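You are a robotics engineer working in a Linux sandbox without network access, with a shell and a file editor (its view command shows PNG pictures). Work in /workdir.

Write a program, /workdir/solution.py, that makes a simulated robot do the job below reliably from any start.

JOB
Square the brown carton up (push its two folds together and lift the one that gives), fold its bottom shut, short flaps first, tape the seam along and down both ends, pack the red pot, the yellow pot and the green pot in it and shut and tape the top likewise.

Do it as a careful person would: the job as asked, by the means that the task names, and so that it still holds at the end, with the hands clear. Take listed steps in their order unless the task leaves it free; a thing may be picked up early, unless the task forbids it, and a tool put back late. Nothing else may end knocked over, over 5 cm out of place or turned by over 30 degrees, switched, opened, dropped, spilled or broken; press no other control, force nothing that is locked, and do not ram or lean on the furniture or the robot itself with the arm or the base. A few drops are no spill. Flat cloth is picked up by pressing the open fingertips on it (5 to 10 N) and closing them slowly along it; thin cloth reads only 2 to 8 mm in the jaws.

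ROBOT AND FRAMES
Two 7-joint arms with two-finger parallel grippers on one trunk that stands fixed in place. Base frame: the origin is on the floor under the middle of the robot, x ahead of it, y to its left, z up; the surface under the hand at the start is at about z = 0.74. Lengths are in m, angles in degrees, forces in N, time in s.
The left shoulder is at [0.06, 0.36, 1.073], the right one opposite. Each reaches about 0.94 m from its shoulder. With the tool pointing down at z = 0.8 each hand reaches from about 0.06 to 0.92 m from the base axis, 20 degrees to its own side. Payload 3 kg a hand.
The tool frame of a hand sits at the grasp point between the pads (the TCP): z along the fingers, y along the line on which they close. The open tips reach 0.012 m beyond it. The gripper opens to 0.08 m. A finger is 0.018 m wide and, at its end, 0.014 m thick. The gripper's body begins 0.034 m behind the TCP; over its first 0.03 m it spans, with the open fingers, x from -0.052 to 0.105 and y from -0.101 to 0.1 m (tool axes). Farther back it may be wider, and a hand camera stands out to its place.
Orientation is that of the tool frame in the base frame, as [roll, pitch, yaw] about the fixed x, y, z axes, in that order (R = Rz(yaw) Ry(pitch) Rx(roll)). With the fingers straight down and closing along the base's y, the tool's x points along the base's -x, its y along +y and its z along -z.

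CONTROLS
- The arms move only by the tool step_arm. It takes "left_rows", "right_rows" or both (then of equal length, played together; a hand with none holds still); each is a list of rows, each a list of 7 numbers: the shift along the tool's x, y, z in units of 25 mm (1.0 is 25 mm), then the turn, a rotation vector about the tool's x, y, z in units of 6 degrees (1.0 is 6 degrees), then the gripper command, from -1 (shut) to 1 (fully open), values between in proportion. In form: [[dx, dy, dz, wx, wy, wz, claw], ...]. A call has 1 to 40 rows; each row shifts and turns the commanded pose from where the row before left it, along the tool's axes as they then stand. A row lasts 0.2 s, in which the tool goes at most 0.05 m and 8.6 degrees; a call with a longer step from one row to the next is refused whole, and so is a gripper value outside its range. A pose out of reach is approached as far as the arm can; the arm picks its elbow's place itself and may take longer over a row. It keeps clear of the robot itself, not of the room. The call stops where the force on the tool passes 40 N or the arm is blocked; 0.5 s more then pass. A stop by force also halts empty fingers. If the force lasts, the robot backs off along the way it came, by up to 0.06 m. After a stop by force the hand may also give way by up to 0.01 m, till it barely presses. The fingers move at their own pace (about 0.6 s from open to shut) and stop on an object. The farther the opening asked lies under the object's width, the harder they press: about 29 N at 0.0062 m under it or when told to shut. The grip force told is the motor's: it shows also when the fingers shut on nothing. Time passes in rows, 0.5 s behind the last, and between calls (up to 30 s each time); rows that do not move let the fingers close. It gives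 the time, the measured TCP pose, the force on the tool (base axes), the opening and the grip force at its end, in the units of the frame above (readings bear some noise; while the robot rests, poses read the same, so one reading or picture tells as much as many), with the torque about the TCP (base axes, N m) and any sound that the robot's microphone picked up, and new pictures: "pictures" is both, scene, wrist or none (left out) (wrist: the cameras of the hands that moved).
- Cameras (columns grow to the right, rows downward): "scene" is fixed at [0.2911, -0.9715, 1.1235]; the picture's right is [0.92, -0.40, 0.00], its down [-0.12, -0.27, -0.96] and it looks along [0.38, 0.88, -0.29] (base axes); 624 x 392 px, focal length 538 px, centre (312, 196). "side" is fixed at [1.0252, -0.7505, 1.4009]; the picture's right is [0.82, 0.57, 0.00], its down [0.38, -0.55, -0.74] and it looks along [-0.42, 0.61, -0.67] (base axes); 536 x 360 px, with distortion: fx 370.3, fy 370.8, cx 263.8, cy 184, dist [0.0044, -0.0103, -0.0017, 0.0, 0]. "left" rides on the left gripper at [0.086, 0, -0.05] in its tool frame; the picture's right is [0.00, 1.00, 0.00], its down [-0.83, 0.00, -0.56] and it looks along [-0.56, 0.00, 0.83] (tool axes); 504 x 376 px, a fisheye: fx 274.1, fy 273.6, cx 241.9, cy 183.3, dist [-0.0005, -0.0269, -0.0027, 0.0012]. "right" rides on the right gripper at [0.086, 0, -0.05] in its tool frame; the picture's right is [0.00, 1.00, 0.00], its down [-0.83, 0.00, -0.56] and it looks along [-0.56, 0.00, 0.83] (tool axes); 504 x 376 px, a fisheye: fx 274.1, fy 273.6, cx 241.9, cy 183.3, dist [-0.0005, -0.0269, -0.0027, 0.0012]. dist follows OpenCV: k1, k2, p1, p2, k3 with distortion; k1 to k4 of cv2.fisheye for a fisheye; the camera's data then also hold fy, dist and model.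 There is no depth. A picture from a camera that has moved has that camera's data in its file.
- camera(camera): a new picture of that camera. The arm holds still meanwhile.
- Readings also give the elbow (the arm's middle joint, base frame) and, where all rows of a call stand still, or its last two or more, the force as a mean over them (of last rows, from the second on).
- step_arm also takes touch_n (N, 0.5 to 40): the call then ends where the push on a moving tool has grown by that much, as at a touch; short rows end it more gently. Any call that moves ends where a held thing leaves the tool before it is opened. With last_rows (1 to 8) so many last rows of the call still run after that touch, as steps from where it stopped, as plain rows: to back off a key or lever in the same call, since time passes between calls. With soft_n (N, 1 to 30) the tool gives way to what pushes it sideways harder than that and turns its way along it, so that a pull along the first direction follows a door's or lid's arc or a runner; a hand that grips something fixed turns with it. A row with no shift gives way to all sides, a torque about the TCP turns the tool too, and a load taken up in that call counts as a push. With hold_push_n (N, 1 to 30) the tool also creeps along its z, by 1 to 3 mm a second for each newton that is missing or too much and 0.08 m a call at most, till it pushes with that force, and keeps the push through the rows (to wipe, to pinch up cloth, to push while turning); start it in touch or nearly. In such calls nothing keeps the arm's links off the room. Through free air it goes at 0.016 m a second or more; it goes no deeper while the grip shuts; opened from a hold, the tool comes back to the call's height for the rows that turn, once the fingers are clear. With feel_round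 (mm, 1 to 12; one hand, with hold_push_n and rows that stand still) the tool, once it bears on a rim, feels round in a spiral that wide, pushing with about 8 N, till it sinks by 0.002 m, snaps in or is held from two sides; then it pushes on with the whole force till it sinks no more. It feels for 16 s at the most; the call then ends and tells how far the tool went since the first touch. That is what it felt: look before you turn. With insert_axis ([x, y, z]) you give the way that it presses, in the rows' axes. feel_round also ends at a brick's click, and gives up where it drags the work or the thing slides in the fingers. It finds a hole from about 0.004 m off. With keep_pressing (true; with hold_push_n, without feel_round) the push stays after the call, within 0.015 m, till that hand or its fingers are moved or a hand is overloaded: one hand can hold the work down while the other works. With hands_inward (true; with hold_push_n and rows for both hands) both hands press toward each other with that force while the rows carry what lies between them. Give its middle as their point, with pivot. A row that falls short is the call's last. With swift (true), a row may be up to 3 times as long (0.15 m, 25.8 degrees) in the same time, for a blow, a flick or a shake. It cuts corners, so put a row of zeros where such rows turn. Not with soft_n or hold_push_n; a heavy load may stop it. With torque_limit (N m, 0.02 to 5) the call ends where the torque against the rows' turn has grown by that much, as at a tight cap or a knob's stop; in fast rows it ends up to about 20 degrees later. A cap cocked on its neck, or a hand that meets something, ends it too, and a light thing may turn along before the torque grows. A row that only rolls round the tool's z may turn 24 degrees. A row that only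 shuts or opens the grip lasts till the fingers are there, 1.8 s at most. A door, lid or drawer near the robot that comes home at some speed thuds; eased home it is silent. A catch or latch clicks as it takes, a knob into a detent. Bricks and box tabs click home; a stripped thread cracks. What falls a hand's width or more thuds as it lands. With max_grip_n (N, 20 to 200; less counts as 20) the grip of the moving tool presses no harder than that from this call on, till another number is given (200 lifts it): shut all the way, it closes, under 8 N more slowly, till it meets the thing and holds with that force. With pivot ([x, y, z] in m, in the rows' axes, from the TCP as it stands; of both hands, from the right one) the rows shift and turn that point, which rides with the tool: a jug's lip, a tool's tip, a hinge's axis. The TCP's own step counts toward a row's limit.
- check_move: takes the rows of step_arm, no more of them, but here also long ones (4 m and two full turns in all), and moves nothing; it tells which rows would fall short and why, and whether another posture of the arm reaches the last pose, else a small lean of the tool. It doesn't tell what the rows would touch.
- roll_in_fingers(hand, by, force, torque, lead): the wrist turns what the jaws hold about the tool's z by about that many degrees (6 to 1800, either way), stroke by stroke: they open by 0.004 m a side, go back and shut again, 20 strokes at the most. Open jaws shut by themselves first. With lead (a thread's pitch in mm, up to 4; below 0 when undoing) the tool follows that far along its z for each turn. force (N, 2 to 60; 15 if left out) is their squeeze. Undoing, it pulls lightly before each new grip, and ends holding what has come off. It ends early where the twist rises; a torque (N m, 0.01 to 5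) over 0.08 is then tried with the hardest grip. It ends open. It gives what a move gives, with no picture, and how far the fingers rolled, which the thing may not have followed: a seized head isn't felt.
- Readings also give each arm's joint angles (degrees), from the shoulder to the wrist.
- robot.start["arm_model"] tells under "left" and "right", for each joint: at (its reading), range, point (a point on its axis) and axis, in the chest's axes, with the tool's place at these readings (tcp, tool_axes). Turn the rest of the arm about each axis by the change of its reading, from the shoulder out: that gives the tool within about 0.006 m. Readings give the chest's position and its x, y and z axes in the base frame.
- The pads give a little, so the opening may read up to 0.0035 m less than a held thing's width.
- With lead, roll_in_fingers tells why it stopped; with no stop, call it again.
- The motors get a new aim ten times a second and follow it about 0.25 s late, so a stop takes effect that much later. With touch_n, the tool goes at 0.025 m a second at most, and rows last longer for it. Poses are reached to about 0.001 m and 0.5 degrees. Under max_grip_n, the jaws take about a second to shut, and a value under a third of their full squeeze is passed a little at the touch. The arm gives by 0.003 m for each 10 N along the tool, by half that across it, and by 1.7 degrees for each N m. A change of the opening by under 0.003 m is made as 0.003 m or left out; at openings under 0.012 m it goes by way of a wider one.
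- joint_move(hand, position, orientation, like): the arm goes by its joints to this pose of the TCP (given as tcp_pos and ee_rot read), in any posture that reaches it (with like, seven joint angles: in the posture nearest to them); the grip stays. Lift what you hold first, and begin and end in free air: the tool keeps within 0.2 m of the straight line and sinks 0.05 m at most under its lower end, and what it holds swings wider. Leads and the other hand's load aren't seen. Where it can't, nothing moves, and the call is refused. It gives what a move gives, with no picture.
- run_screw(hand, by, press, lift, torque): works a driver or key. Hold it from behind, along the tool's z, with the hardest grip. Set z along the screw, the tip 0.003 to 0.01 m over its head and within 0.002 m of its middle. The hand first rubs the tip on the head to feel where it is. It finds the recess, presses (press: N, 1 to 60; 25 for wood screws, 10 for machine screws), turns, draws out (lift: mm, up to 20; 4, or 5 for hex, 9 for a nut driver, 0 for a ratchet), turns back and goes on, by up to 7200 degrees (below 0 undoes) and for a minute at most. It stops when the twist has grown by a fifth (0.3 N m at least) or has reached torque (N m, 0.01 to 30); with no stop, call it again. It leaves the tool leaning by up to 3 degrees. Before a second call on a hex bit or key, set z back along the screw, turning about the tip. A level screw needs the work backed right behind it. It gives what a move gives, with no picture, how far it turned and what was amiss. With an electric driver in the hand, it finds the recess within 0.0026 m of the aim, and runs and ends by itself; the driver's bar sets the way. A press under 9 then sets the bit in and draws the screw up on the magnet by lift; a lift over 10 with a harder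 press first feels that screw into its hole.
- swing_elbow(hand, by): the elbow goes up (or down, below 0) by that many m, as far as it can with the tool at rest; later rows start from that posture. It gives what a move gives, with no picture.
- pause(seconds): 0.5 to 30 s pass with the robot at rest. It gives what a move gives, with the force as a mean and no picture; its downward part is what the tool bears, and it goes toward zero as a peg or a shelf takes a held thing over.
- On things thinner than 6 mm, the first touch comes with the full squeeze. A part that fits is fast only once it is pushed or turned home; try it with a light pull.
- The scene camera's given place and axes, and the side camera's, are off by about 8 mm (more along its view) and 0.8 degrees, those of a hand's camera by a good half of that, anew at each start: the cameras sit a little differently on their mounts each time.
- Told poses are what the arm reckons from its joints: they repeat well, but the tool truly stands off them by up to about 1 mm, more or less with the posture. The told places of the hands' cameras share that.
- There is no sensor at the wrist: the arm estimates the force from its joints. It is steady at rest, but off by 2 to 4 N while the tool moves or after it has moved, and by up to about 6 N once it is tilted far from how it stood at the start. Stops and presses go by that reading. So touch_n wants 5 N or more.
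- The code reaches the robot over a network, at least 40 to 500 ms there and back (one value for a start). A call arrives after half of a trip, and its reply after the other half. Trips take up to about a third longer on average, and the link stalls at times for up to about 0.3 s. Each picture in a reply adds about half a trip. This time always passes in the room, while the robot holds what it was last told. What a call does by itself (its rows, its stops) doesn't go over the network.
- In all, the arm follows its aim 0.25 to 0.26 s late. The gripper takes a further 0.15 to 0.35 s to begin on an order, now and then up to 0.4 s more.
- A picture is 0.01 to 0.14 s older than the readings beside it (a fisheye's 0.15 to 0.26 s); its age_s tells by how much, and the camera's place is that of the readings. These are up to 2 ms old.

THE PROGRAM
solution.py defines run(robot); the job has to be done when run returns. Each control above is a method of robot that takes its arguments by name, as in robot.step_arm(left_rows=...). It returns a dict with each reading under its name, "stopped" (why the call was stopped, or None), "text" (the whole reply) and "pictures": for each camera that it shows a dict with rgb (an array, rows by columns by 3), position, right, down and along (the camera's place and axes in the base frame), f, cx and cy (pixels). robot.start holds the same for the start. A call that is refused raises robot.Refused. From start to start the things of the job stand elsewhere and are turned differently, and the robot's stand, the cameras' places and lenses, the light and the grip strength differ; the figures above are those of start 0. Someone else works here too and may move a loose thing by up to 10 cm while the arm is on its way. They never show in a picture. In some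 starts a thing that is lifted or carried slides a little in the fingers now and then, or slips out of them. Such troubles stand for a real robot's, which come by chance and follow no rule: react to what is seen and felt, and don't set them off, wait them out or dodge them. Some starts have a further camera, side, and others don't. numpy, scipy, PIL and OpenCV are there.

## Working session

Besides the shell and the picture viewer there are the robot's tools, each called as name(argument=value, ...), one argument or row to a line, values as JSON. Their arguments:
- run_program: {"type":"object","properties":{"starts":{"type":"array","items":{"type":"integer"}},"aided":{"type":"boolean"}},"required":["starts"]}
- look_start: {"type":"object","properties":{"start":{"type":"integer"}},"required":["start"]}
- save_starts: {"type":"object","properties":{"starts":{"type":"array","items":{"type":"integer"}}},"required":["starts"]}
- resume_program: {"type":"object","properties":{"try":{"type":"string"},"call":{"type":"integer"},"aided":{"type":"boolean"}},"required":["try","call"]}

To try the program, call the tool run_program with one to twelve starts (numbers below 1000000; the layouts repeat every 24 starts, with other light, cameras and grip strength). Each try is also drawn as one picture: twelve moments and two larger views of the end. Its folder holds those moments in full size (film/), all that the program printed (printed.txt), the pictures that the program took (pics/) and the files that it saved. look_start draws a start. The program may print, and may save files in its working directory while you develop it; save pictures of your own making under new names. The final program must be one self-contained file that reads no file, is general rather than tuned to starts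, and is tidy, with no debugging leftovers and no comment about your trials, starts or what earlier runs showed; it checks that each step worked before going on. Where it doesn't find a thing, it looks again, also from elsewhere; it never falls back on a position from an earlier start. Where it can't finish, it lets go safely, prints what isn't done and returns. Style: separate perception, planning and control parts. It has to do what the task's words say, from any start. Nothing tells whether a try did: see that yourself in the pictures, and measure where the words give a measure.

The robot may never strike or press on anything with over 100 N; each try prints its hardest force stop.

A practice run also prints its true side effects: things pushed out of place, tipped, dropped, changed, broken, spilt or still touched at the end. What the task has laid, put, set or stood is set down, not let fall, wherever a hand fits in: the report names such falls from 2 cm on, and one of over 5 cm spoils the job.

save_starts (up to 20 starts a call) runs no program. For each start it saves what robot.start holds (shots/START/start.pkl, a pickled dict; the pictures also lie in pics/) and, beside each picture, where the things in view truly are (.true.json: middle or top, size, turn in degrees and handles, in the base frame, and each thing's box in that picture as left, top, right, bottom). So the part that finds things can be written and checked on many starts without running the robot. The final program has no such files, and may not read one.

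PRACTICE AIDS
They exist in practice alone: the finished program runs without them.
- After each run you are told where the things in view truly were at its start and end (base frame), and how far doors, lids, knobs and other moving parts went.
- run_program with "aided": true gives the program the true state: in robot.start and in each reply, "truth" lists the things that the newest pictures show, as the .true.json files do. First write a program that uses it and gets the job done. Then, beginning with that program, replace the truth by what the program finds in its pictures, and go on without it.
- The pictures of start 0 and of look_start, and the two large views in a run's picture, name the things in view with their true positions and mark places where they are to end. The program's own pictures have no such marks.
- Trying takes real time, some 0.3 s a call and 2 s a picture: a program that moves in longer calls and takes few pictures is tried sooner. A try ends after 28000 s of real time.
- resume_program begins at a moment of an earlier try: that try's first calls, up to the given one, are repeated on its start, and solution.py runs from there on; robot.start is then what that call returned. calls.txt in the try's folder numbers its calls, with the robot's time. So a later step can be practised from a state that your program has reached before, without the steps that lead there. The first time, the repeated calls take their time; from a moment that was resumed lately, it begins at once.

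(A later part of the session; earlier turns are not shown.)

```bash
cd /workdir && cat src/3_planning.py | sed -n 400,780p; cat src/4_control.py src/6_run.py
```

```text
# ======================================================================================

def joined(manoeuvre, phases=None):
    """Each hand's poses over the phases; a hand that rests in one keeps its pose."""
    phases = [manoeuvre[name] for name in phases or manoeuvre]
    ways = {hand: [] for hand in HANDS if any(hand in phase for phase in phases)}
    for phase in phases:
        length = len(next(iter(phase.values())))
        for hand, way in ways.items():
            way += phase.get(hand) or (way[-1:] or next(p[hand] for p in phases if hand in p)[:1]) * length
    return ways


def mirrored(pose_of, steps, left=1):
    """The same steps for both hands, each on its own side (1 or -1)."""
    return {hand: [pose_of(side, *step) for step in steps] for hand, side in zip(HANDS, (left, -left))}


def camera_pose(target, azimuth, tilt, distance, opening=OPEN):
    """The tool pose that looks at the target from that side, `tilt` off the vertical."""
    back = heading(azimuth) * sind(tilt) + Z * cosd(tilt)
    axes = leaning(heading(azimuth), tilt - 30)
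    return Pose(target + distance * back - axes @ vec(0.086, 0, -0.05), axes, opening)


def overview(forward=0.0):
    """Poses from which the two hand cameras see the whole table."""
    return {"left": [Pose(vec(0.42 + forward, 0.14, 1.16), DOWN, OPEN)],
            "right": [Pose(vec(0.42 + forward, -0.38, 1.16), DOWN, OPEN)]}


def views_of(target, azimuth, tilt, distance):
    """Camera poses for that view, then for ones less and less like it."""
    for aside, steeper in itertools.product((0, 15, -15, 30, -30, 50, -50), (0, 10)):
        yield camera_pose(target, azimuth + aside, tilt - steeper, distance)


def end_views(box):
    """For each hand, poses from which it sees an end of the box."""
    return {hand: views_of(box.point(side * LENGTH / 2, z=box.rim - 0.03), box.yaw + azimuth, 50, 0.3)
            for hand, side, azimuth in (("left", -1, 150), ("right", 1, -45))}


def stand_off(place):
    """Where the hands wait, with the work place in view of both."""
    middle = place.point(z=TABLE + 0.1)
    return {"left": [camera_pose(middle, 125, 36, 0.44)], "right": [camera_pose(middle, -125, 36, 0.44)]}


def make_room(place):
    """Where the right hand waits while the left one leans over the box."""
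    return {"right": [shifted(stand_off(place)["right"][0], -0.15 * Y)]}


def drag(flat, goal):
    """Flat fingertips on the carton's middle slide it over the table."""
    def press(tube, height):
        return tips_at(tube.point(0.09, z=TABLE + 0.0119 + height), leaning(-tube.left, 0), OPEN)

    phases = {"over": [press(flat, 0.11)], "near": [press(flat, 0.01)], "press": [press(flat, -0.002)],
              "slide": [press(goal, -0.002)], "off": [press(goal, 0.11)]}
    return {name: {"right": way} for name, way in phases.items()}


def square_up(tube):
    """The folds are pushed together and the right one lifted; then it is bent well past square."""
    way = tube.ahead
    fold, hinge = tube.point(-LENGTH / 2, z=TABLE + CARD), tube.point(LENGTH / 2, z=TABLE + CARD)

    def brace(angle, push, up=0.0):
        lean = np.interp(angle, (30, 40, 60), (0, 5, 20))
        axes = leaning(-way, lean)
        tip = fold + (push - 0.0058 * sind(lean)) * way + (0.018 * sind(lean) - 0.0015 + up) * Z
        return tips_at(tip + 0.009 * axes[:, 0], axes, 0.05)

    def lift(angle, push, up=0.0):
        edge = hinge + WIDTH * (way * cosd(angle) + Z * max(0, sind(angle) - 0.035))
        return tips_at(edge + (0.009 - push) * way + (up - 0.0015) * Z, leaning(way, 0), 0.05)

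    def straddle(angle, push, down=0.0):
        axes = frame(-Z * cosd(15) - way * sind(15), -tube.left)
        ridge = hinge + WIDTH * (way * cosd(angle) + Z * sind(angle)) + CARD * Z
        depth = OPEN * sind(15)
        out = CARD * sind(angle) - depth * math.tan(math.radians(min(15, 90 - angle)))
        return tips_at(ridge - (depth + down) * Z + (out - push) * way + OPEN / 2 * axes[:, 1], axes, OPEN)

    def pressed(angle, push):
        """The ridge is pressed down so that the carton does not slide once the left hand has gone."""
        return straddle(angle, push, np.interp(angle, (17, 40, 65, 82, 110, 138), (-0.004, 0, 0.002, 0.009, 0.009, 0.003)))

    if tube.skew < 12:
        first = [(tube.skew, 0), (tube.skew, 0.015), (12, 0.013), (20, 0.007), (30, 0.005), (45, 0.004), (55, 0.003)]
        rest, phases = 17, {
            "over": {"left": [brace(0, -0.012, 0.1)], "right": [lift(tube.skew, -0.012, 0.1)]},
            "beside": {"left": [brace(0, -0.012, up) for up in (0.02, 0)],
                       "right": [lift(tube.skew, -0.012, up) for up in (0.02, 0)]},
            "start": {"left": [brace(0, push) for _, push in first[:4]], "right": [lift(*step) for step in first[:4]]},
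            "lift": {"left": [brace(0, push) for _, push in first[4:]], "right": [lift(*step) for step in first[4:]]},
            "ease": {"right": [lift(45, 0), lift(30, 0), lift(15, 0), lift(15, -0.02), lift(15, -0.02, 0.05)]},
            "straddle": {"right": [straddle(17, -0.015, -0.04), straddle(17, -0.015, -0.004)]}}
    else:
        rest = tube.skew
        phases = {name: {"left": [brace(rest, -0.012, up)], "right": [straddle(rest, -0.015, -0.004 - up)]}
                  for name, up in (("over", 0.1), ("beside", 0))}
    rising = np.linspace(rest, 82, 8)
    return {
        **phases,
        "raise": {"left": [brace(angle, 0.0025) for angle in rising], "right": [pressed(angle, 0.0025) for angle in rising]},
        "release": {"left": [brace(82, -0.01, 0.002), brace(82, -0.03, 0.02)]},
        "aside": {"left": [brace(0, -0.06, 0.06), brace(0, -0.06, 0.1), brace(0, -0.14, 0.22)]},
        "bend": {"right": [pressed(angle, 0.001) for angle in range(90, 139, 8)]},
        "back": {"right": [straddle(angle, 0, 0.002) for angle in range(130, 69, -10)] + [straddle(60, -0.02, -0.04)]},
        "off": {"right": [straddle(60, -0.02, -0.12)]},
    }


def stand_up(tube, place):
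    """The upper bottom flap is pinched, and the tube swung on end and set at the work place."""
    forward, reach = tube.left, HEIGHT + 2 * FLAP - 0.018
    pinch = tube.point(WIDTH * cosd(tube.skew), 0.018 - HEIGHT / 2 - FLAP, TABLE + 1.5 * CARD + WIDTH * sind(tube.skew))
    level = frame(forward, tube.ahead)
    end = place.point(-WIDTH / 2 * cosd(tube.skew), -WIDTH / 2, TABLE + reach - 0.001)
    swing = [Pose(at_height(pinch + (end - pinch) * (1 - cosd(tilt)), TABLE + 0.022 + reach * sind(tilt) + WIDTH * cosd(tilt)),
                  frame(forward * cosd(tilt) - Z * sind(tilt), tube.ahead), 0) for tilt in range(0, 91, 10)]
    upright = leaning(-place.ahead, 0)
    return {
        "over": {"right": [Pose(pinch - 0.08 * forward + 0.12 * Z, frame(forward - 0.6 * Z, tube.ahead), 0.05)]},
        "reach": {"right": [Pose(pinch - 0.06 * forward, level, 0.05), Pose(pinch, level, 0.05)]},
        "swing": {"right": swing + [Pose(end + 0.02 * Z, upright, 0)]},
        "set": {"right": [Pose(end, upright, 0)]},
        "off": {"right": [Pose(end + 0.02 * Z, upright, 0.03), Pose(end + 0.1 * Z, upright, 0.03)]},
    }


def fold_short_flaps(box):
    """One finger of each hand bends a short flap down into the box, so that it stays level."""
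    def push(side, inward, height, opening):
        tip = box.point(side * (LENGTH / 2 + 0.0155 - inward + opening / 2), z=box.rim - SHORT_DROP + height + 0.0019)
        return tips_at(tip, leaning(-side * box.left, 12), opening)

    phases = {
        "over": [(-0.018, 0.13, 0.02)],
        "beside": [(-0.018, 0.05, 0.02)],
        "fold": [(0, 0.05, 0.03), (0.01, 0.048, 0.045), (0.02, 0.044, 0.06), (0.03, 0.035, OPEN),
                 (0.034, 0.02, OPEN), (0.034, 0.002, OPEN)],
        "bend": [(0.034, -0.037, OPEN), (0.026, -0.037, OPEN)],
        "off": [(0.034, -0.035, OPEN), (0.034, 0.03, OPEN), (0.02, 0.13, OPEN)],
    }
    return {name: mirrored(push, steps, left=-1) for name, steps in phases.items()}


def flap_axes(box, side, angle):
    """A long flap's hinge, the way to its free edge and its outer normal."""
    out = side * box.left
    return (box.point(z=box.rim) + (WIDTH + CARD) / 2 * out,
            Z * cosd(angle) - out * sind(angle), out * cosd(angle) + Z * sind(angle))


def fold_long_flaps(box):
    """Both hands crease the long flaps down onto the short ones."""
    def push(side, angle, lean=35, along=0.055, off=0.0, up=0.0):
        hinge, way, normal = flap_axes(box, side, angle)
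        axes = leaning(side * box.left, lean)
        if angle < 0:
            tip = hinge + FLAP * way + CARD / 2 * normal + (0.0095 + off) * side * box.left - 0.023 * Z
        else:
            tip = hinge + along * way + (0.002 + off) * normal + 0.009 * axes[:, 0] * np.clip(8 * axes[:, 0] @ normal, -1, 1)
        return tips_at(tip + up * Z, axes, 0.05)

    first = min(*box.long_flaps, -1)
    phases = {
        "over": [(first, 0, 0.055, 0.015, 0.08)],
        "beside": [(first, 0, 0.055, 0.015)],
        "fold": [(angle, 0) for angle in np.linspace(first, -1, 5)] + [
            (0, 0), (10, 5), (20, 20), (30,), (45,), (60,), (75, 35, 0.05), (90, 35, 0.05)],
        "off": [(75, 35, 0.05), (60,), (45,), (30,), (15,), (15, 35, 0.11, 0.02)],
    }
    return {name: mirrored(push, steps) for name, steps in phases.items()}


def spread_long_flaps(box):
    """Both hands bend the long flaps outward, so that a hand fits between them."""
    def push(side, angle, along=0.055, off=0.0):
        hinge, way, normal = flap_axes(box, side, -angle)
        axes = leaning(side * box.left, 10)
        tip = hinge + along * way - (CARD / 2 + off) * normal - 0.009 * axes[:, 0] * np.clip(8 * axes[:, 0] @ normal, -1, 1)
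        return tips_at(tip, axes, 0.05)

    phases = {
        "over": [(20, 0.17)],
        "inside": [(0, 0.11, 0.015), (0, 0.055, 0.015)],
        "bend": [(angle,) for angle in range(0, 106, 15)],
        "off": [(90,), (75,), (60,), (45,), (30,), (30, 0.2)],
    }
    return {name: mirrored(push, steps) for name, steps in phases.items()}


def turn_over(box):
    """The box is clamped between the fingertips; the right hand turns it about the left one."""
    def pivot(z, squeeze):
        axes = frame(-box.left * cosd(8) - Z * sind(8), Z)
        return tips_at(box.point(0, WIDTH / 2 + CARD + 0.00125 - squeeze, z - 0.009), axes, 0)

    def crank(z, squeeze, angle):
        side, tilt = turn(box.left, angle) @ -Z, 8 * cosd(angle)
        axes = frame(box.left * cosd(tilt) + side * sind(tilt), side)
        return tips_at(box.point(0, squeeze - WIDTH / 2 - CARD - 0.009 * abs(sind(tilt)), z), axes, OPEN)

    grasp = box.rim - 0.062
    high, low = grasp + 0.06, TABLE + 0.0635
    phases = {
        "over": [(grasp + 0.12, -0.05, 0)],
        "beside": [(grasp, -0.02, 0)],
        "clamp": [(grasp, 0.008, 0)],
        "lift": [(high, 0.008, 0)],
        "turn": [(high, 0.008, angle) for angle in range(15, 181, 15)],
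        "set": [(low, 0.008, 180)],
        "off": [(low, -0.02, 180), (low + 0.16, -0.05, 180)],
    }
    return {name: {"left": [pivot(*step[:2]) for step in steps], "right": [crank(*step) for step in steps]}
            for name, steps in phases.items()}


def handle_gun(gun):
    """The right hand comes down on the gun's handle; "set" is the same with the gun in it."""
    grip = Pose(gun.point(GUN_GRIP, z=GUN_MIDDLE), leaning(-gun.ahead, 0), 0.06)
    phases = {"over": [shifted(grip, 0.12 * Z)], "grip": [shifted(grip, 0.04 * Z), grip],
              "lift": [shifted(grip, 0.2 * Z, 0)], "lower": [shifted(grip, 0.03 * Z, 0)],
              "set": [shifted(grip, 0 * Z, 0)], "off": [shifted(grip, 0.12 * Z)]}
    return {name: {"right": way} for name, way in phases.items()}


ROLLER_IN_HAND = vec(GUN_GRIP - ROLLER[0], -0.034, 0)


def hold_flaps(box):
    """The left fingers press both long flaps down at the near end."""
    def press(up, aside=0.0):
        return Pose(box.point(-0.08, aside, box.rim + up), leaning(-box.ahead, 0), 0.07)
    return {"over": {"left": [press(0.12)]}, "near": {"left": [press(0.06)]}, "press": {"left": [press(0.0055)]},
            "off": {"left": [press(0.044), press(0.124, 0.15)]}}


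def hold_box(box):
    """The left fingers press on the lid beside the seam."""
    def press(up, aside=0.0):
        return tips_at(box.point(0.02, 0.058 + aside, box.rim + 0.0067 + up), leaning(box.left, 35), OPEN)
    return {"over": {"left": [press(0.1, 0.08)]}, "near": {"left": [press(0.015)]}, "press": {"left": [press(-0.01)]},
            "off": {"left": [press(0.09, 0.1)]}}


@dataclass
class Taping:
    """The gun rolls up the far end, along the seam and down the near end, where it cuts.

    The more it is tilted at the far end, the less the roller's push twists it in the fingers.
    It rounds the near edge widely, since the tape's pull may have drawn the box that way.
    """
    box: Box
    tilt: float                 # at the far end
    sag: float = 0.0            # by how much the gun has turned in the fingers under its weight
    far: float = 0.0            # how much farther out than expected the roller met each face
    top: float = 0.0
    near: float = 0.005

    REACH = LENGTH / 2 + 0.0155

    def roller_at(self, along, up, tilt):
        """The pose with the roller there, from the middle of the lid; tilt 0 hangs the gun upright."""
        axes = frame(self.box.left, Z * cosd(tilt) + self.box.ahead * sind(tilt))
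        point = self.box.point(along, z=self.box.rim + CARD / 2 + self.top + up) - axes @ ROLLER_IN_HAND
        return Pose(point, axes @ turn(Y, -self.sag), 0)

    def plan(self):
        def at_far(out, up, tilt=self.tilt):
            return self.roller_at(self.REACH + out, up, tilt)

        def at_near(out, up, tilt=-60):
            return self.roller_at(-self.REACH - out, up, tilt)

        def cut(tilt):
            return at_near(near + max(0, 0.023 * cosd(tilt) + 0.014 * sind(tilt) - 0.012), tail, tilt)

        far, near, tail = self.far - 0.003, self.near - 0.005, -0.05
        phases = {
            "over": [shifted(at_far(0.025, 0.04, 0), -0.06 * self.box.left)],
            "ready": [at_far(0.012, 0.01, self.tilt / 2), at_far(0.008, tail)],
            "low": [at_far(far, tail)],
            "middle": [at_far(far - 0.001, -0.03)],
            "high": [at_far(far - 0.002, -0.01)],
            "rise": [at_far(far - 0.002, -0.002), at_far(far - 0.004, 0.008), at_far(min(far - 0.008, -0.014), 0.017),
                     at_far(-0.0255, 0.017, -5)],
            "top": [at_far(-0.0285, 0.006, -10)],
            "begin": [self.roller_at(0.05, 0.006, -10)],
            "seam": [self.roller_at(-0.05, 0.006, -10), at_near(-0.0225, 0.006, -15)],
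            "round": [at_near(-0.0215, 0.016, -20), at_near(0, 0.017), at_near(0.014, 0.008), at_near(0.014, -0.017)],
            "near": [at_near(near, -0.017)],
            "down": [at_near(near, tail)],
            "cut": [cut(tilt) for tilt in (-50, -46, -43, -40, -37, -34)],
            "off": [at_near(near + 0.04, tail, -40), at_near(near + 0.04, 0.07, -25)],
        }
        return {name: {"right": way} for name, way in phases.items()}

    def beginning(self):
        """The part of the way during which the left hand holds the flaps."""
        plan = self.plan()
        return joined(plan, list(plan)[:list(plan).index("seam")])

    def together(self):
        """How many poses of the planned path that part takes."""
        ways = self.beginning()
        return len(subdivide({"right": ways["right"][0]}, ways, *PLANNING_STEP)["right"])


def take_pot(pot, axes, grip_height, lift, hand):
    """A pot is gripped from above and lifted."""
    grip = Pose(pot.point(z=TABLE + grip_height), axes, 0.074)
    phases = {"over": [shifted(grip, 0.085 * Z)], "grip": [shifted(grip, 0.04 * Z), grip],
              "lift": [shifted(grip, lift * Z, 0)]}
    return {name: {hand: way} for name, way in phases.items()}


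def put_pot(foot, axes, grip_height, lift, hand):
    """The pot in the hand is set with its foot there, coming from `lift` above the table."""
    rest = Pose(foot + grip_height * Z, axes, 0)
    high = TABLE + lift - foot[2]
    phases = {"carry": [shifted(rest, high * Z)], "lower": [shifted(rest, min(high, 0.022) * Z)], "set": [rest],
              "off": [shifted(rest, 0.002 * Z, 0.068), shifted(rest, max(high, 0.085) * Z, 0.068)]}
    return {name: {hand: way} for name, way in phases.items()}


GRIP_YAWS = (180, 210, 150, 240, 120, 270, 90, 300, 60, 330, 30, 0)


def parking_moves(scene, colour, spot):
    """Ways to take a pot to the spot, the plainest first. It is kept low where the way is free."""
    line = np.linspace(scene.pots[colour].point(z=TABLE + 0.035), spot.point(z=TABLE + 0.035), 20)
    others = Obstacles([solid for name, other in scene.pots.items() if name != colour for solid in pot_solids(other)])
    lift = 0.017 if others.gap(np.c_[line, np.full(20, POT_RADIUS)]) > 0.03 else 0.047

    def move(hand, lean, yaw, more, pot):
        return {**take_pot(pot, leaning(heading(yaw), lean), 0.027, lift, hand),
                **put_pot(spot.point(), leaning(heading(yaw + more), lean), 0.027, lift, hand)}

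    for (hand, lean), yaw, more in itertools.product(
            [("left", 0), ("left", -20), ("right", 0), ("right", -20), ("left", -38), ("right", -38)], GRIP_YAWS, (0, 45, -45)):
        yield functools.partial(move, hand, lean, yaw, more)


# The pots stand in a zigzag across the middle of the box, out of the short flaps' swing. The hand
# nearly fills the box, so it leans to get there: (along, left, side of the camera, lean away from it).
PACKING = [(-0.0205, 0.046, 1, 31), (-0.0205, -0.046, -1, 31), (0.0205, 0.0, -1, 15)]
PACKING_GRIP, PACKING_LIFT, PACKING_TILT = 0.035, 0.185, 13


def fetching_moves(box, number):
    """Ways to take a pot with the lean that it needs in the box, the plainest first."""
    _, _, side, lean = PACKING[number]
    for turned in (0, -30, 30, -60, 60, -90, 90, -120, 120, -150, 150, 180):
        axes = leaning(heading(box.yaw + 90 * side + turned), -lean)
        yield functools.partial(take_pot, axes=axes, grip_height=PACKING_GRIP, lift=PACKING_LIFT, hand="left")


def packing_move(box, number):
    """The pot goes in upright between the short flaps, and tilts its foot out to its place."""
    along, left, side, lean = PACKING[number]

    def held(height, share, opening=0.0):
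        tilt = turn(box.left, -math.copysign(PACKING_TILT * share, along))
        foot = box.point(along * share, left * (0.75 + 0.25 * share), TABLE + height + POT_RADIUS * sind(PACKING_TILT))
        return Pose(foot + PACKING_GRIP * tilt[:, 2], tilt @ leaning(side * box.left, -lean), opening)

    phases = {"carry": [held(0.24, 0)], "lower": [held(0.09, 0), held(0.052, 1), held(0.023, 1)],
              "set": [held(0.0045, 1)],
              "off": [held(height, share, 0.076) for height, share in ((0.0045, 1), (0.052, 1), (0.09, 0), (0.24, 0))]}
    return {name: {"left": way} for name, way in phases.items()}


# ======================================================================================
# Control
# ======================================================================================

class Body:
    """Sends poses to the robot. Its rows act on the commanded pose, so that is kept here."""

    def __init__(self, robot):
        self.robot = robot
        self.readings = dict(robot.start)
        self.sounds = ""                # all that was heard since this was last emptied
        self.aim = {hand: self.pose(hand, self.opening(hand)) for hand in HANDS}

    def pose(self, hand, opening):
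        axes = Rotation.from_euler("xyz", self.readings[hand + "_ee_rot"], degrees=True).as_matrix()
        return Pose(vec(*self.readings[hand + "_tcp_pos"]), axes, opening)

    def opening(self, hand):
        return self.readings[hand + "_opening"]

    def postures(self):
        return {hand: vec(*self.readings[hand + "_joint angles"]) for hand in HANDS}

    def lag(self, hand, offset=np.zeros(3)):
        """By how much a point that rides with the tool is held back from its aim."""
        aim, real = self.aim[hand], self.pose(hand, 0)
        return aim.point - real.point + (aim.axes - real.axes) @ offset

    def call(self, name, **arguments):
        try:
            reply = getattr(self.robot, name)(**arguments)
        except self.robot.Refused as refusal:
            raise Refusal(f"the robot refused a move: {refusal}") from None
        self.readings.update(reply)
        self.sounds += str(reply.get("heard", ""))
        trouble = reply.get("stopped") or next((key for key in reply if "out of reach" in key), None)
        if trouble:
            self.aim = {hand: self.pose(hand, self.aim[hand].opening) for hand in HANDS}
            raise (Touch if "as much as was asked" in trouble else Failure)(f"a move was cut short: {trouble}")
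        return reply

    def row(self, start, goal):
        shift = start.axes.T @ (goal.point - start.point) / 0.025
        twist = np.degrees(rotvec(start.axes.T @ goal.axes)) / 6
        return [*map(float, shift), *map(float, twist), float(np.clip(goal.opening / 0.04 - 1, -1, 1))]

    def move(self, ways, step=0.03, turn_step=8.0, rest=1, **options):
        """Follows the ways by so many metres and degrees a row, then rests for some rows."""
        paths = subdivide(self.aim, ways, step, turn_step)
        paths = {hand: [self.aim[hand], *path, *path[-1:] * rest] for hand, path in paths.items()}
        for first in range(0, len(next(iter(paths.values()))) - 1, 40):
            parts = {hand: path[first:first + 41] for hand, path in paths.items()}
            self.aim.update({hand: part[-1] for hand, part in parts.items()})
            self.call("step_arm", **{hand + "_rows": [self.row(*pair) for pair in zip(part, part[1:])]
                                     for hand, part in parts.items()}, **options)

    def creep(self, ways):
        """Follows ways that should be free; a touch ends the move."""
        self.move(ways, 0.01, touch_n=10)

    def settle(self, ways):
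        """Lowers what is held along the ways, or till it touches down."""
        with contextlib.suppress(Touch):
            self.move(ways, 0.004, touch_n=7)

    def grip(self, hand, opening):
        self.move({hand: [shifted(self.aim[hand], 0, opening)]}, rest=4)

    def swing(self, hand, pose, posture):
        """Goes to the pose by the joints; the grip stays."""
        before, self.aim[hand] = self.aim[hand], pose
        try:
            self.call("joint_move", hand=hand, position=pose.point.tolist(), orientation=euler(pose.axes), like=posture.tolist())
        except Refusal:
            self.aim[hand] = before
            raise

    def picture(self, hand):
        return self.call("camera", camera=hand)["pictures"][hand]


def run(robot):
    job = Job(robot)
    steps = job.steps()
    for number, (_, step) in enumerate(steps):
        if not job.attempt(step):
            print("Not done: " + ", ".join(name for name, _ in steps[number:]) + ".")
            return
    print("The pots are packed, and the carton is taped at its bottom and its top.")
```

```bash
cd /workdir && grep -v "low score" runs/079_start41/log.txt | awk '/== 7/{p=1} p' | head -60 | cut -c1-200
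```

```text
== 7 tape the bottom call 186
 #187 cam l #188 cam r ov0.97    find_carton B(0.5642 -0.0553 -22.9 89.7 0.0 43/43 92/92) | front [0.594, 0.015, 0.866] yaw 157.0 tilt 90 M [ 0.564 -0.056  0.917] bb=43 fb=43 lb=87 rb=87 rw=89
 #189 cam l #190 cam r #193 cam l #194 cam r ov0.97 #195 291s creep(list(plan.values())[1]) l lag[0.3 0.2 -0.0] F[-0 -2 -1] o70.0   
 #196 cam l #197 cam r ov0.99 #198 295s hold["press"], 0.004) l lag[-0.8 0.6 -8.3] F[-3 -0 16] o68.0   
 #201 cam r ov0.97    find_gun T(0.5750 -0.5679 -3.4) | [[0.574, -0.568, 0.769]] -3.0
 #202 304s creep(plan["grip"]) r lag[0.1 -0.6 -0.2] F[1 1 1] o59.8   
 #203 cam r ov0.99 #204 308s grip(hand, 0) r lag[0.0 -0.2 -0.6] F[-0 2 3] o22.0   G21
 INHAND red ta [-29.  17.   1.] tilt 0 #205 cam r    handle_width 145.0
 #206 310s ["lift"], 0.025) r lag[-0.3 -0.1 1.2] F[-1 1 -4] o22.0 roller[-0.1  0.4  2. ]  
 INHAND red ta [-29.  17.   6.] tilt 9 #207 cam r    handle_width 199.5
!! TROUBLE the tape gun has slid in the fingers
 #208 313s grip(hand, pose.opening) l lag[-1.2 1.0 -14.6] F[-1 -1 5] o79.0 roller[0.2 0.4 2.3]  G0
 #209 316s {hand: [back, shifted(back, np.clip(1.0 l lag[-0.1 0.4 0.4] F[1 -0 -2] o79.6 roller[-0.   0.6  1.9]  
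 #212 321s ["lower"], 0.015) r lag[-0.1 0.2 0.1] F[1 2 -3] o22.0 roller[0.1 0.7 0.9]  
  #213 FAIL step_arm a move was cut short: stopped in row 9 (right hand): the force on the tool changed by as much as was asked; the commanded pose now
 #214 326s grip(hand, plan["off"][hand][0].opening) r lag[0.0 0.0 0.0] F[1 1 -1] o60.0 roller[0. 0. 0.]  G0
 #215 328s ["off"], 0.02) r lag[0.4 0.0 0.1] F[0 1 -2] o60.0   
 #219 cam l #220 cam r ov0.97    find_carton B(0.5627 -0.0546 -22.5 90.0 0.0 90/88 92/92) | front [0.594, 0.015, 0.866] yaw 157.0 tilt 90 M [ 0.5635 -0.0555  0.917 ] bb=53 fb=53 lb=88 rb=88 rw=89
 #221 cam l #222 cam r ov0.88    find_pot red T(0.5657 0.2002 0.0) | [0.566, 0.2, 0.76]
 #223 cam l #224 cam r ov0.73    find_pot yellow T(0.4753 0.2465 0.0) | [0.476, 0.246, 0.76]
 #225 cam l #226 cam r ov0.84    find_pot green T(0.7307 0.1400 0.0) | [0.731, 0.14, 0.76]
 #227 cam l #228 cam r ov0.97    find_carton B(0.5625 -0.0548 -22.4 89.9 0.0 90/85 92/92) | front [0.594, 0.015, 0.866] yaw 157.0 tilt 90 M [ 0.5635 -0.0555  0.917 ] bb=53 fb=53 lb=88 rb=88 rw=89
 #229 cam l #230 cam r    taped 0.00
 #233 cam l #234 cam r ov0.97 #235 342s creep(list(plan.values())[1]) l lag[0.1 -0.1 0.1] F[0 -1 -0] o69.6   
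 #236 cam l #237 cam r ov0.98 #238 346s hold["press"], 0.004) l lag[-0.3 1.0 -8.2] F[-3 1 15] o68.0   
 #241 cam r ov0.97    find_gun T(0.5761 -0.5678 -3.8) | [[0.575, -0.568, 0.769]] -4.0
 #242 355s creep(plan["grip"]) r lag[0.5 -0.5 -0.1] F[1 1 -0] o60.0   
 #243 cam r ov1.00 #244 358s grip(hand, 0) r lag[1.2 -0.5 -0.3] F[2 0 -0] o22.0   G21
 INHAND red ta [-30.  18.   0.] tilt 0 #245 cam r    handle_width 145.0
 #246 360s ["lift"], 0.025) r lag[0.5 -0.2 0.1] F[1 -0 -3] o22.0 roller[0.6 0.1 0.9]  
 INHAND red ta [-30.  18.   4.] tilt 7 #247 cam r    handle_width 181.5
    tilt 0
 INHAND red ta [-30.  17.   4.] tilt 97 #251 cam r    handle_width 188.0
 #252 370s taping.plan()["ready"], 0.02) r lag[-0.1 -0.4 0.2] F[0 -3 -4] o22.0 roller[ 0.1 -0.7  0.2]  
 #253 372s taping.plan()[phase], 0.004) r lag[-0.9 0.9 0.1] F[4 -4 -4] o22.0 roller[-2.9  1.7  0.5]  
 #254 373s taping.plan()[phase]) r lag[-1.2 0.6 -0.1] F[3 -4 -6] o22.0 roller[-3.7  1.9  0.4]  
 #255 374s taping.plan()[phase]) r lag[-1.1 1.2 -0.0] F[4 -4 -6] o22.0 roller[-3.9  2.2  0.6]  
 #256 375s taping.plan()[phase]) r lag[-1.6 1.0 0.1] F[3 -5 -5] o22.2 roller[-4.4  2.3  0.7]  
 #257 376s taping.plan()[phase]) r lag[-1.1 1.2 -0.6] F[4 -5 -6] o22.4 roller[-4.   2.2  0. ]  
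 #258 377s taping.plan()[phase]) r lag[-1.3 0.9 -0.3] F[4 -4 -5] o22.4 roller[-4.1  2.3  0.3]  
 #259 378s taping.plan()[phase]) r lag[-1.1 1.3 -0.6] F[4 -5 -6] o22.6 roller[-4.   2.3  0. ]  
 #260 379s taping.plan()[phase]) r lag[-1.7 1.0 0.3] F[5 -5 -5] o22.8 roller[-4.6  2.3  0.9]  
 #261 380s taping.plan()[phase]) r lag[-1.6 1.7 -0.3] F[4 -5 -5] o22.8 roller[-4.6  2.6  0.3]  
 #262 381s taping.plan()[phase]) r lag[-0.9 1.2 -0.4] F[4 -5 -4] o23.2 roller[-4.   2.3  0.3]  
 #263 382s taping.plan()[phase]) r lag[-1.5 0.6 -0.3] F[3 -6 -5] o23.2 roller[-4.5  2.   0.3]  
!! TROUBLE the tape does not stick
 #264 385s grip(hand, pose.opening) l lag[-0.6 1.9 -14.5] F[-1 0 6] o79.6 roller[-3.6  1.   0.5]  G0
 #265 387s {hand: [back, shifted(back, np.clip(1.0 l lag[-0.0 0.1 0.2] F[0 -1 -1] o80.0 roller[ 0.1 -0.8  0.4]  
 #266 388s {hand: [back, shifted(back, np.clip(1.0 r lag[-0.4 -0.1 0.6] F[-2 -4 -5] o22.0 roller[-0.  -0.4  0.5]  
 #269 397s ["lower"], 0.015) r lag[0.5 -0.2 0.8] F[1 0 -5] o22.0 roller[ 0.4 -0.5  0.8]  
  #270 FAIL step_arm a move was cut short: stopped in row 9 (right hand): the force on the tool changed by as much as was asked; the commanded pose now
 #271 401s grip(hand, plan["off"][hand][0].opening) r lag[-0.1 0.0 0.0] F[3 0 1] o60.0 roller[-0.1  0.   0. ]  G0
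 #272 403s ["off"], 0.02) r lag[0.3 -0.2 -0.2] F[0 0 -1] o60.0   
 #276 cam l #277 cam r ov0.98    find_carton B(0.5381 -0.0429 -21.1 89.2 0.0 90/89 92/92) | front [0.568, 0.028, 0.866] yaw 159.0 tilt 90 M [ 0.539 -0.043  0.917] bb=53 fb=53 lb=88 rb=88 rw=89
 #278 cam l #279 cam r ov0.88    find_pot red T(0.5656 0.2003 0.0) | [0.566, 0.2, 0.76]
 #280 cam l #281 cam r ov0.60    find_pot yellow T(0.4758 0.2440 0.0) | [0.476, 0.246, 0.76]
 #282 cam l #283 cam r ov0.81    find_pot green T(0.7306 0.1403 0.0) | [0.731, 0.14, 0.76]
 #284 cam l #285 cam r ov0.98    find_carton B(0.5379 -0.0430 -20.9 89.2 0.0 90/86 92/92) | front [0.568, 0.028, 0.866] yaw 159.0 tilt 90 M [ 0.539 -0.043  0.917] bb=53 fb=53 lb=88 rb=88 rw=89
 #286 cam l #287 cam r    taped 0.00
 #290 cam l #291 cam r ov0.97 #292 419s creep(list(plan.values())[1]) l lag[-0.0 -0.3 -0.5] F[-0 -1 -1] o70.0   
```

```bash
cd /workdir && cat tools/plib.py | head -80; cat tools/mock.py | head -120; cat dev/harness.py
```

```text
import pickle, os, glob, json, sys, time
for f in sorted(glob.glob('/workdir/src/[1-5]_*.py')): exec(compile(open(f).read(), f, 'exec'))
from PIL import Image
np.set_printoptions(precision=4, suppress=True, linewidth=200)
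def survey(n):
    d = pickle.load(open(f'/workdir/data/survey{n}.pkl', 'rb'))
    mounts = {h: np.zeros(6) for h in HANDS}
    return [View(p, mounts[h]) for h, p in d['views']], mounts, d
SURVEYS = [n for n in range(24) if os.path.exists(f'/workdir/data/survey{n}.pkl')]
def truths(T):
    o = {}
    if 'brown carton' in T: c = T['brown carton']; o['carton'] = Tube(*c['centre'][:2], c['yaw'])
    for k in POTS:
        if k + ' pot' in T: o[k] = Thing(*T[k + ' pot']['centre'][:2])
    if 'red tape gun' in T: g = T['red tape gun']; o['gun'] = Thing(*g['handles'][0][:2], g['yaw'])
    if 'leaflet' in T:
        l = T['leaflet']; yaw = wrap(l['yaw'] + 90, 180); o['leaflet'] = Thing(*(vec(*l['centre']) - 0.0965 * heading(yaw))[:2], yaw)
    return o
def draw(view, solids, k=2, reach=3):
    im = np.clip(view.image * (150, 165, 170), 0, 255).astype(np.uint8); im = cv2.resize(im, None, fx=k, fy=k, interpolation=cv2.INTER_CUBIC)
    if solids:
        w, px, nr = outline_samples(view, solids)
        if len(px):
            sh, ok = find_edges(view, px, nr, reach)
            for p, o, s in zip(px, ok, sh): cv2.circle(im, tuple(((p + .5) * k * 4 - 2).round().astype(int)), 4, (0, 0, 255) if o and abs(s) < 1 else (255, 0, 255) if o else (0, 0, 0), -1, cv2.LINE_AA, 2)
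    return im
def classes(view):
    im = np.zeros(view.image.shape, np.uint8)
    for k, c in dict(table=(60, 90, 160), card=(150, 110, 60), red=(255, 0, 0), yellow=(255, 255, 0), green=(0, 255, 0), orange=(255, 140, 0), white=(255, 255, 255)).items(): im[view.masks[k]] = c
    return im
def grid(ims, cols, f='/workdir/v/s.png', scale=1):
    ims = list(ims) + [0 * ims[0]] * (-len(ims) % cols)
    M = np.vstack([np.hstack(ims[i:i + cols]) for i in range(0, len(ims), cols)])
    if scale != 1: M = cv2.resize(M, None, fx=scale, fy=scale, interpolation=cv2.INTER_AREA)
    Image.fromarray(M).save(f)
def scenes():
    out = {}
    for n, (r, c, g, p) in pickle.load(open('/workdir/data/scenes.pkl', 'rb')).items():
        out[n] = Scene(Room(r['edge'], r['left'], r['right'], Thing(**r['leaflet'])), Tube(**c), Thing(**g), {k: Thing(**v) for k, v in p.items()})
    return out
def why(P, ways, tr, sc, touched=(), load=(), now=None):
    paths = subdivide({h: w[0] for h, w in ways.items()}, ways, 0.04, 12); o = []
    names = {**{k: v for k, v in loose_solids(sc).items()}, 'fixed': fixed_solids(sc.room)}
    for h, t in tr.items():
        A = P.arms[h]; B = A.balls(t); m = np.minimum(t - A.low, A.high - t)
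        r = [A.solve(q[None], p, 0) for q, p in zip(t, paths[h])]; miss = np.array([x[1][0] for x in r]); mob = np.array([x[2][0] for x in r])
        if m.min() < 11: o.append('%s j%d m%.0f@%d' % (h[0], m.min(0).argmin() + 1, m.min(), m.min(1).argmin()))
        if miss.max() > 7e-4: o.append('%s miss%.3f@%d' % (h[0], miss.max(), miss.argmax()))
        if mob.min() < 0.035: o.append('%s mob%.3f@%d' % (h[0], mob.min(), mob.argmin()))
        for k, v in names.items():
            if not (k in touched and k != 'carton'):
                g = Obstacles(v).gap(B[:, :, None, :])
                if g.min() < 0.018: o.append('%s link%d-%s %.3f@%d' % (h[0], g.min(0).argmin(), k, g.min(), g.min(1).argmin()))
            if k not in touched and k != 'table':
                g = np.array([Obstacles(v).gap(hand_balls(*p, load)[:, None]) for p in paths[h]])
                if g.min() < 0.005: o.append('%s hand%d-%s %.3f@%d' % (h[0], g.min(0).argmin(), k, g.min(), g.min(1).argmin()))
    Bs = [P.arms[h].all_balls(tr[h] if h in tr else now[h][None], load if h in tr else ()) for h in HANDS]
    n = len(Arm.RADII); g = min(gap_between(Bs[0][:, :n], Bs[1]).min(), gap_between(Bs[0], Bs[1][:, :n]).min())
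    if g < 0.018: o.append('arms %.3f' % g)
    return '[' + ', '.join(o) + ' /%d]' % len(next(iter(paths.values())))
import importlib
def unflat(o):
    if isinstance(o, tuple) and len(o) == 3 and isinstance(o[0], str) and o[0] == '@': return globals()[o[1]](**{k: unflat(v) for k, v in o[2].items()})
    if isinstance(o, dict): return {k: unflat(v) for k, v in o.items()}
    return o
def rv(run, n):
    """view n of a run -> view, job state, truth, pose"""
    d = glob.glob('/workdir/runs/%03d_*' % run)[0] if isinstance(run, int) else '/workdir/runs/%03d_start%d' % run
    hand, pic, mount, st, T, pose = pickle.load(open(d + '/view%03d.pkl' % n, 'rb'))
    k = sorted(int(g[-7:-4]) for g in glob.glob(d + '/view*.pkl')).index(n)
    files = sorted((f for f in glob.glob(d + '/pics/*.png') if not os.path.basename(f).startswith('000_')), key=lambda f: int(os.path.basename(f).split('_')[0]))
    pic['rgb'] = np.array(Image.open(files[k - len(glob.glob(d + '/view*.pkl'))]).convert('RGB'))
    return View(pic, mount), unflat(st), T, Pose(**pose)
"""kinematic mock: runs Job on the fitted scenes, perception = belief. usage: mock.py 0,1,2 [seed]"""
exec(open('/workdir/tools/plib.py').read())
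class Robot:
    class Refused(Exception): pass
    def __init__(s, start):
        s.start = start; s.arms = {h: Arm(start, h) for h in HANDS}; s.q = {h: vec(*start[h + '_joint angles']) for h in HANDS}; s.o = {h: .08 for h in HANDS}
        s.aim = {h: Pose(*s.arms[h].chain(s.q[h])[:2], 0) for h in HANDS}; s.n = 0
        start.update(s.read())
    def read(s):
        r = {}
        for h in HANDS:
            r.update({h + '_tcp_pos': s.aim[h].point, h + '_ee_rot': euler(s.aim[h].axes), h + '_joint angles': s.q[h], h + '_opening': s.o[h]})
        s.n += 1; return r
    def step_arm(s, **a):
        r = {}
        for h in HANDS:
            for row in a.get(h + '_rows', []):
                p = s.aim[h]; s.aim[h] = Pose(p.point + p.axes @ vec(*row[:3]) * .025, p.axes @ Rotation.from_rotvec(vec(*row[3:6]) * 6, degrees=True).as_matrix(), 0)
                q, miss, _ = s.arms[h].solve(s.q[h][None], s.aim[h], 4); s.q[h] = q[0]
                if miss[0] > .004: r['stopped'] = 'out of reach %s %.3f' % (h, miss[0])
                o = (row[6] + 1) * .04
                near = lambda p, d: apart(p, s.aim[h].point) < d and s.aim[h].point[2] < .8
                if o > 0.001: s.o[h] = o
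                elif s.o[h] > .058 or s.o[h] == .05:
                    sc = JOB.scene; s.o[h] = .054 if JOB.pot_grip and near(JOB.pot_grip.point, .02) else .022 if JOB.gun_home and near(JOB.gun_home.point(GUN_GRIP), .02) else .003
        return {**s.read(), **r, 'heard': 'rip'}
    def joint_move(s, hand, position, orientation, like):
        s.aim[hand] = Pose(vec(*position), Rotation.from_euler('xyz', orientation, degrees=True).as_matrix(), 0)
        s.q[hand] = s.arms[hand].solve(vec(*like)[None], s.aim[hand], 5)[0][0]; return s.read()
class J(Job):
    def view(s, hand): return None
    def enter(s, ways, touched=(), load=(), apart_till=None):
        sc, tr = s.planner.postures(ways, s.body.postures(), s.scene, touched, load, apart_till)
        if sc < 0.1: OUT.append('%s %.2f%s' % (STEP, sc, why(s.planner, ways, tr, s.scene, touched, load, s.body.postures()) if tr else ''))
        return Job.enter(s, ways, touched, load, apart_till)
    def bring_to_box(s, c):
        OUT.append('%s bring' % STEP); Job.bring_to_box(s, c)
    def view_from(s, hand, poses):
        r = Job.view_from(s, hand, poses)
        if not r: OUT.append('%s noview %s' % (STEP, hand))
        return r
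    def feel(s, taping, face, inward, wanted):
        if face == 'top': OUT.append('tilt %d' % taping.tilt)
        setattr(taping, face, 0); s.body.move(taping.plan()[face])
handle_width = lambda v: 100
seam_is_taped = lambda v, box: min(box.long_flaps) > 80
end_is_taped = pot_in_box = lambda *a: True
overlap = lambda *a: 1.0
find_carton = lambda v, g, *a: g[0]
find_pot = lambda v, c, sc: sc.pots[c]
find_gun = lambda v, r: JOB.scene.gun
if os.path.exists('/workdir/tools/mock_extra.py'): exec(open('/workdir/tools/mock_extra.py').read())
import builtins, io
S = scenes()
for n in ([int(a) for a in sys.argv[1].split(',')] if sys.argv[1] != 'all' else list(S)):
    t0 = time.time(); OUT = []; R = Robot(pickle.load(open(f'/workdir/data/survey{n}.pkl', 'rb'))['start']); JOB = J(R); JOB.scene = S[n]; JOB.place = work_place(S[n])
    rng = np.random.default_rng(n * 100 + int(sys.argv[2])) if len(sys.argv) > 2 else None
    for k, (name, step) in list(enumerate(JOB.steps()))[1:]:
        STEP = str(k)
        if rng is not None and k == 10:
            for _ in range(100):
                c = POTS[rng.integers(3)]; p = JOB.scene.pots[c]; q = p.point() + heading(rng.uniform(0, 360)) * rng.uniform(.04, .1); rm = JOB.scene.room
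                if obstacles(JOB.scene, [c, 'table']).gap(np.r_[q[:2], TABLE + .02, .035][None]) > 0 and q[0] > rm.edge + .03: break
            JOB.scene.pots[c] = Thing(*q[:2]); OUT.append('moved %s %s' % (c, q[:2].round(2)))
        with contextlib.redirect_stdout(io.StringIO()) as text: ok = JOB.attempt(step)
        if text.getvalue(): OUT.append('%d TROUBLE %s' % (k, text.getvalue()[:120]))
        if not ok: OUT.append('FAILED %d' % k); break
        if k == 1: OUT.append(' '.join('%.2f,%.2f' % (p.x, p.y) for p in JOB.scene.pots.values()))
    print(n, 'M %.2f %.2f %ds %dc' % (JOB.place.x, JOB.place.y, time.time() - t0, R.n), ' | '.join(OUT)[:600], flush=True)


# ---------------- DEV HARNESS ----------------
import sys, pickle, glob, time, traceback, os
np.set_printoptions(precision=4, suppress=True, linewidth=200)
LOG = []
def log(*a):
    with open('log.txt', 'a') as f: print(*a, file=f)
def fmt(t):
    if t is None: return 'None'
    return type(t).__name__[0] + '(' + ' '.join(('%.4f' if k in 'xy' else '%.1f') % v if np.isscalar(v) else '/'.join('%.0f' % a for a in v) for k, v in vars(t).items()) + ')'
TRUTH = {}; COUNT = [0]; JOB = []
_call = Body.call
def call(self, name, **a):
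    COUNT[0] += 1
    try: r = _call(self, name, **a)
    except Failure as f:
        if isinstance(f, Refusal): COUNT[0] -= 1
        log('  #%d FAIL %s %s' % (COUNT[0], name, str(f)[:130]), *(['REFUSED', a['hand'], {h: q.round().tolist() for h, q in self.postures().items()}, np.round(a['like']).tolist(), np.round(a['position'], 3).tolist()] if name == 'joint_move' else [])); raise
    for t in r.get('truth') or []:
        o = TRUTH.get(t['name']); TRUTH[t['name']] = t
        if name == 'camera' and JOB and ('pot' in t['name'] or 'gun' in t['name']):
            j = JOB[0]; hand = next((h for h, n in j.held.items() if t['name'] == ('red tape gun' if n == 'gun' else n + ' pot')), None)
            if hand:
                P = self.pose(hand, 0); open('log.txt', 'a').write(' INHAND %s %s tilt %s' % (t['name'][:6], ((vec(*t['centre']) - P.point) @ P.axes * 1000).round(), t.get('tilt')))
            elif o and apart(o['centre'], t['centre']) > 0.004: open('log.txt', 'a').write(' MOVED %s %s->%s tilt %s' % (t['name'][:6], o['centre'], t['centre'], t.get('tilt')))
    if name != 'camera':
        hs = [h for h in HANDS if h + '_rows' in a or a.get('hand') == h]
        import inspect
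        fr = next((f for f in inspect.stack()[1:] if f.frame.f_locals.get('self').__class__ is Job), None)
        src = (fr.code_context[0].strip().replace('self.body.', '')[:44] if fr else '')
        if name == 'joint_move' and np.abs(self.postures()[hs[0]] - a['like']).max() < 10 or 'way[:1]' in src: return r
        log(' #%d %.0fs %s' % (COUNT[0], r['clock'], src.replace('move(plan', '').replace('move(', '')), *['%s lag%s F%s o%.1f' % (h[0], ' '.join('%.1f' % v for v in self.lag(h) * 1000).join('[]'), ' '.join('%.0f' % v for v in r[h + '_wrist_force']).join('[]'), self.opening(h) * 1000) for h in hs],
            ('roller%s' % (self.lag('right', ROLLER_IN_HAND) * 1000).round(1)) if JOB and JOB[0].held.get('right') == 'gun' else '', r.get('heard', ''), 'G%.0f' % r[hs[0] + '_finger_force'] if 'grip(' in src else '', *(['q', self.postures()[hs[0]].round(), 'dq%.0f' % np.abs(self.postures()[hs[0]] - a['like']).max()] if name == 'joint_move' else []))
    else: open('log.txt', 'a').write(' #%d cam %s' % (COUNT[0], a['camera'][0]))
    return r
Body.call = call
def truth_text():
    T = TRUTH; c = T.get('brown carton'); o = ''
    if c: o += ' front %s yaw %s tilt %s' % (c['centre'], c['yaw'], c['tilt'])
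    for end in ('top', 'bottom'):
        k = ['brown carton %s %s flap' % (w, end) for w in ('front', 'back')]
        if all(x in T for x in k):
            m = (vec(*T[k[0]]['pivot']) + vec(*T[k[1]]['pivot'])) / 2
            if m[2] > 0.83: o += ' M %s' % m
    return o + ' ' + ' '.join(sorted(''.join(w[0] for w in n.split()[2:4]) + '=%.0f' % t['now'] for n, t in T.items() if 'now' in t and abs(t['now']) > 2 and 'left wall' not in n and 'back wall' not in n))
def spy(name, show):
    f = globals()[name]
    def g(*a, **k):
        r = f(*a, **k); log('    ' + name, show(r, *a)); return r
    globals()[name] = g
spy('find_carton', lambda r, *a: fmt(r) + ' |' + truth_text())
spy('find_pot', lambda r, v, c, *a: c + ' ' + fmt(r) + ' | %s' % TRUTH.get(c + ' pot', {}).get('centre'))
spy('find_gun', lambda r, *a: fmt(r) + ' | %s %s' % (TRUTH.get('red tape gun', {}).get('handles'), TRUTH.get('red tape gun', {}).get('yaw')))
_ov = overlap
def overlap(*a):
    r = _ov(*a); open('log.txt', 'a').write(' ov%.2f' % r); return r
spy('calibrate', lambda r, *a: '%.3f %s' % (r[1], [(m * 1000).round(1) for m in a[2]]))
_enter = Job.enter
def enter(self, ways, touched=(), load=(), apart_till=None):
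    s, tr = self.planner.postures(ways, self.body.postures(), self.scene, touched, load, apart_till)
    if s < 0.3: log('    low score %.2f' % s, why(self.planner, ways, tr, self.scene, touched, load, self.body.postures()) if tr else '')
    return _enter(self, ways, touched, load, apart_till)
Job.enter = enter
_view = Job.view
def view(self, hand):
    pic = self.body.picture(hand); v = View(pic, self.mounts[hand])
    pickle.dump((hand, {k: x for k, x in pic.items() if k != 'rgb'}, self.mounts[hand].copy(), pack(self), dict(TRUTH), self.body.pose(hand, 0)._asdict()), open('view%03d.pkl' % COUNT[0], 'wb'))
    return v
Job.view = view
def flat_(o):
    if isinstance(o, (Thing, Room, Scene)): return ('@', type(o).__name__, {k: flat_(v) for k, v in vars(o).items()})
    if isinstance(o, Pose): return ('@', 'Pose', o._asdict())
    if isinstance(o, dict): return {k: flat_(v) for k, v in o.items()}
    if isinstance(o, tuple): return tuple(flat_(v) for v in o)
    return o
def unflat(o):
    if isinstance(o, tuple) and len(o) == 3 and isinstance(o[0], str) and o[0] == '@': return globals()[o[1]](**{k: unflat(v) for k, v in o[2].items()})
    if isinstance(o, dict): return {k: unflat(v) for k, v in o.items()}
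    if isinstance(o, tuple): return tuple(unflat(v) for v in o)
    return o
def pack(job): return flat_({**{k: v for k, v in vars(job).items() if k not in ('body', 'planner')}, 'aim': job.body.aim})
_print = print
def print(*a, **k):
    if not k and sys.exc_info()[1] is not None and isinstance(sys.exc_info()[1], Failure): log('!! TROUBLE', str(sys.exc_info()[1])[:150]); a = [str(a[0])[:90]]
    _print(*a, **k)
_taping = Planner.taping
def taping(self, *a):
    r = _taping(self, *a); log('    tilt', r.tilt); return r
Planner.taping = taping
spy('handle_width', lambda r, *a: r)
spy('taped', lambda r, *a: '%.2f' % r)
spy('pot_in_box', lambda r, v, c, box: '%s %s' % (r, [(k, ((vec(*TRUTH[k + ' pot']['centre']) - box.point()) @ turn(Z, box.yaw) * 1000).round(), TRUTH[k + ' pot'].get('tilt')) for k in JOB[0].packed + [c]]))
def run(robot):
    first = 0
    if robot.start['clock'] > 0:
        for f in sorted(glob.glob('/workdir/runs/%s/state*.pkl' % globals().get('FROM', '*')), reverse=True):
            k, n, clock, pos, st, start = pickle.load(open(f, 'rb'))
            if 'FORCE' in globals():
                if FORCE in f: break
            elif -1 < robot.start['clock'] - clock < 12 and np.abs(pos - np.r_[robot.start['left_tcp_pos'], robot.start['right_tcp_pos']]).max() < 0.0006: break
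        else: raise SystemExit('no state')
        robot.start.update({k: v for k, v in start.items() if k not in robot.start})
        job = Job(robot); st = unflat(st); job.body.aim = st.pop('aim'); st.pop('carried', 0); vars(job).update(st); first = k; COUNT[0] = n
    else: job = Job(robot)
    JOB.append(job); start = {k: robot.start[k] for k in ('arm_model', 'chest axes', 'chest position')}
    if 'experiment' in globals() and not experiment(job): return
    for k, (name, step) in enumerate(job.steps()):
        if k < first: continue
        if k > LAST: break
        r = job.body.readings
        pickle.dump((k, COUNT[0], r['clock'], np.r_[r['left_tcp_pos'], r['right_tcp_pos']], pack(job), start), open('state%02d.pkl' % k, 'wb'))
        log('== %d %s call %d' % (k, name, COUNT[0]))
        try:
            if not job.attempt(step): log('FAILED', k, name); print('FAILED', k, name); return
        except Exception:
            log(traceback.format_exc()); print(traceback.format_exc()[-150:]); return
    log('== done'); print('done', COUNT[0], 'calls')
```

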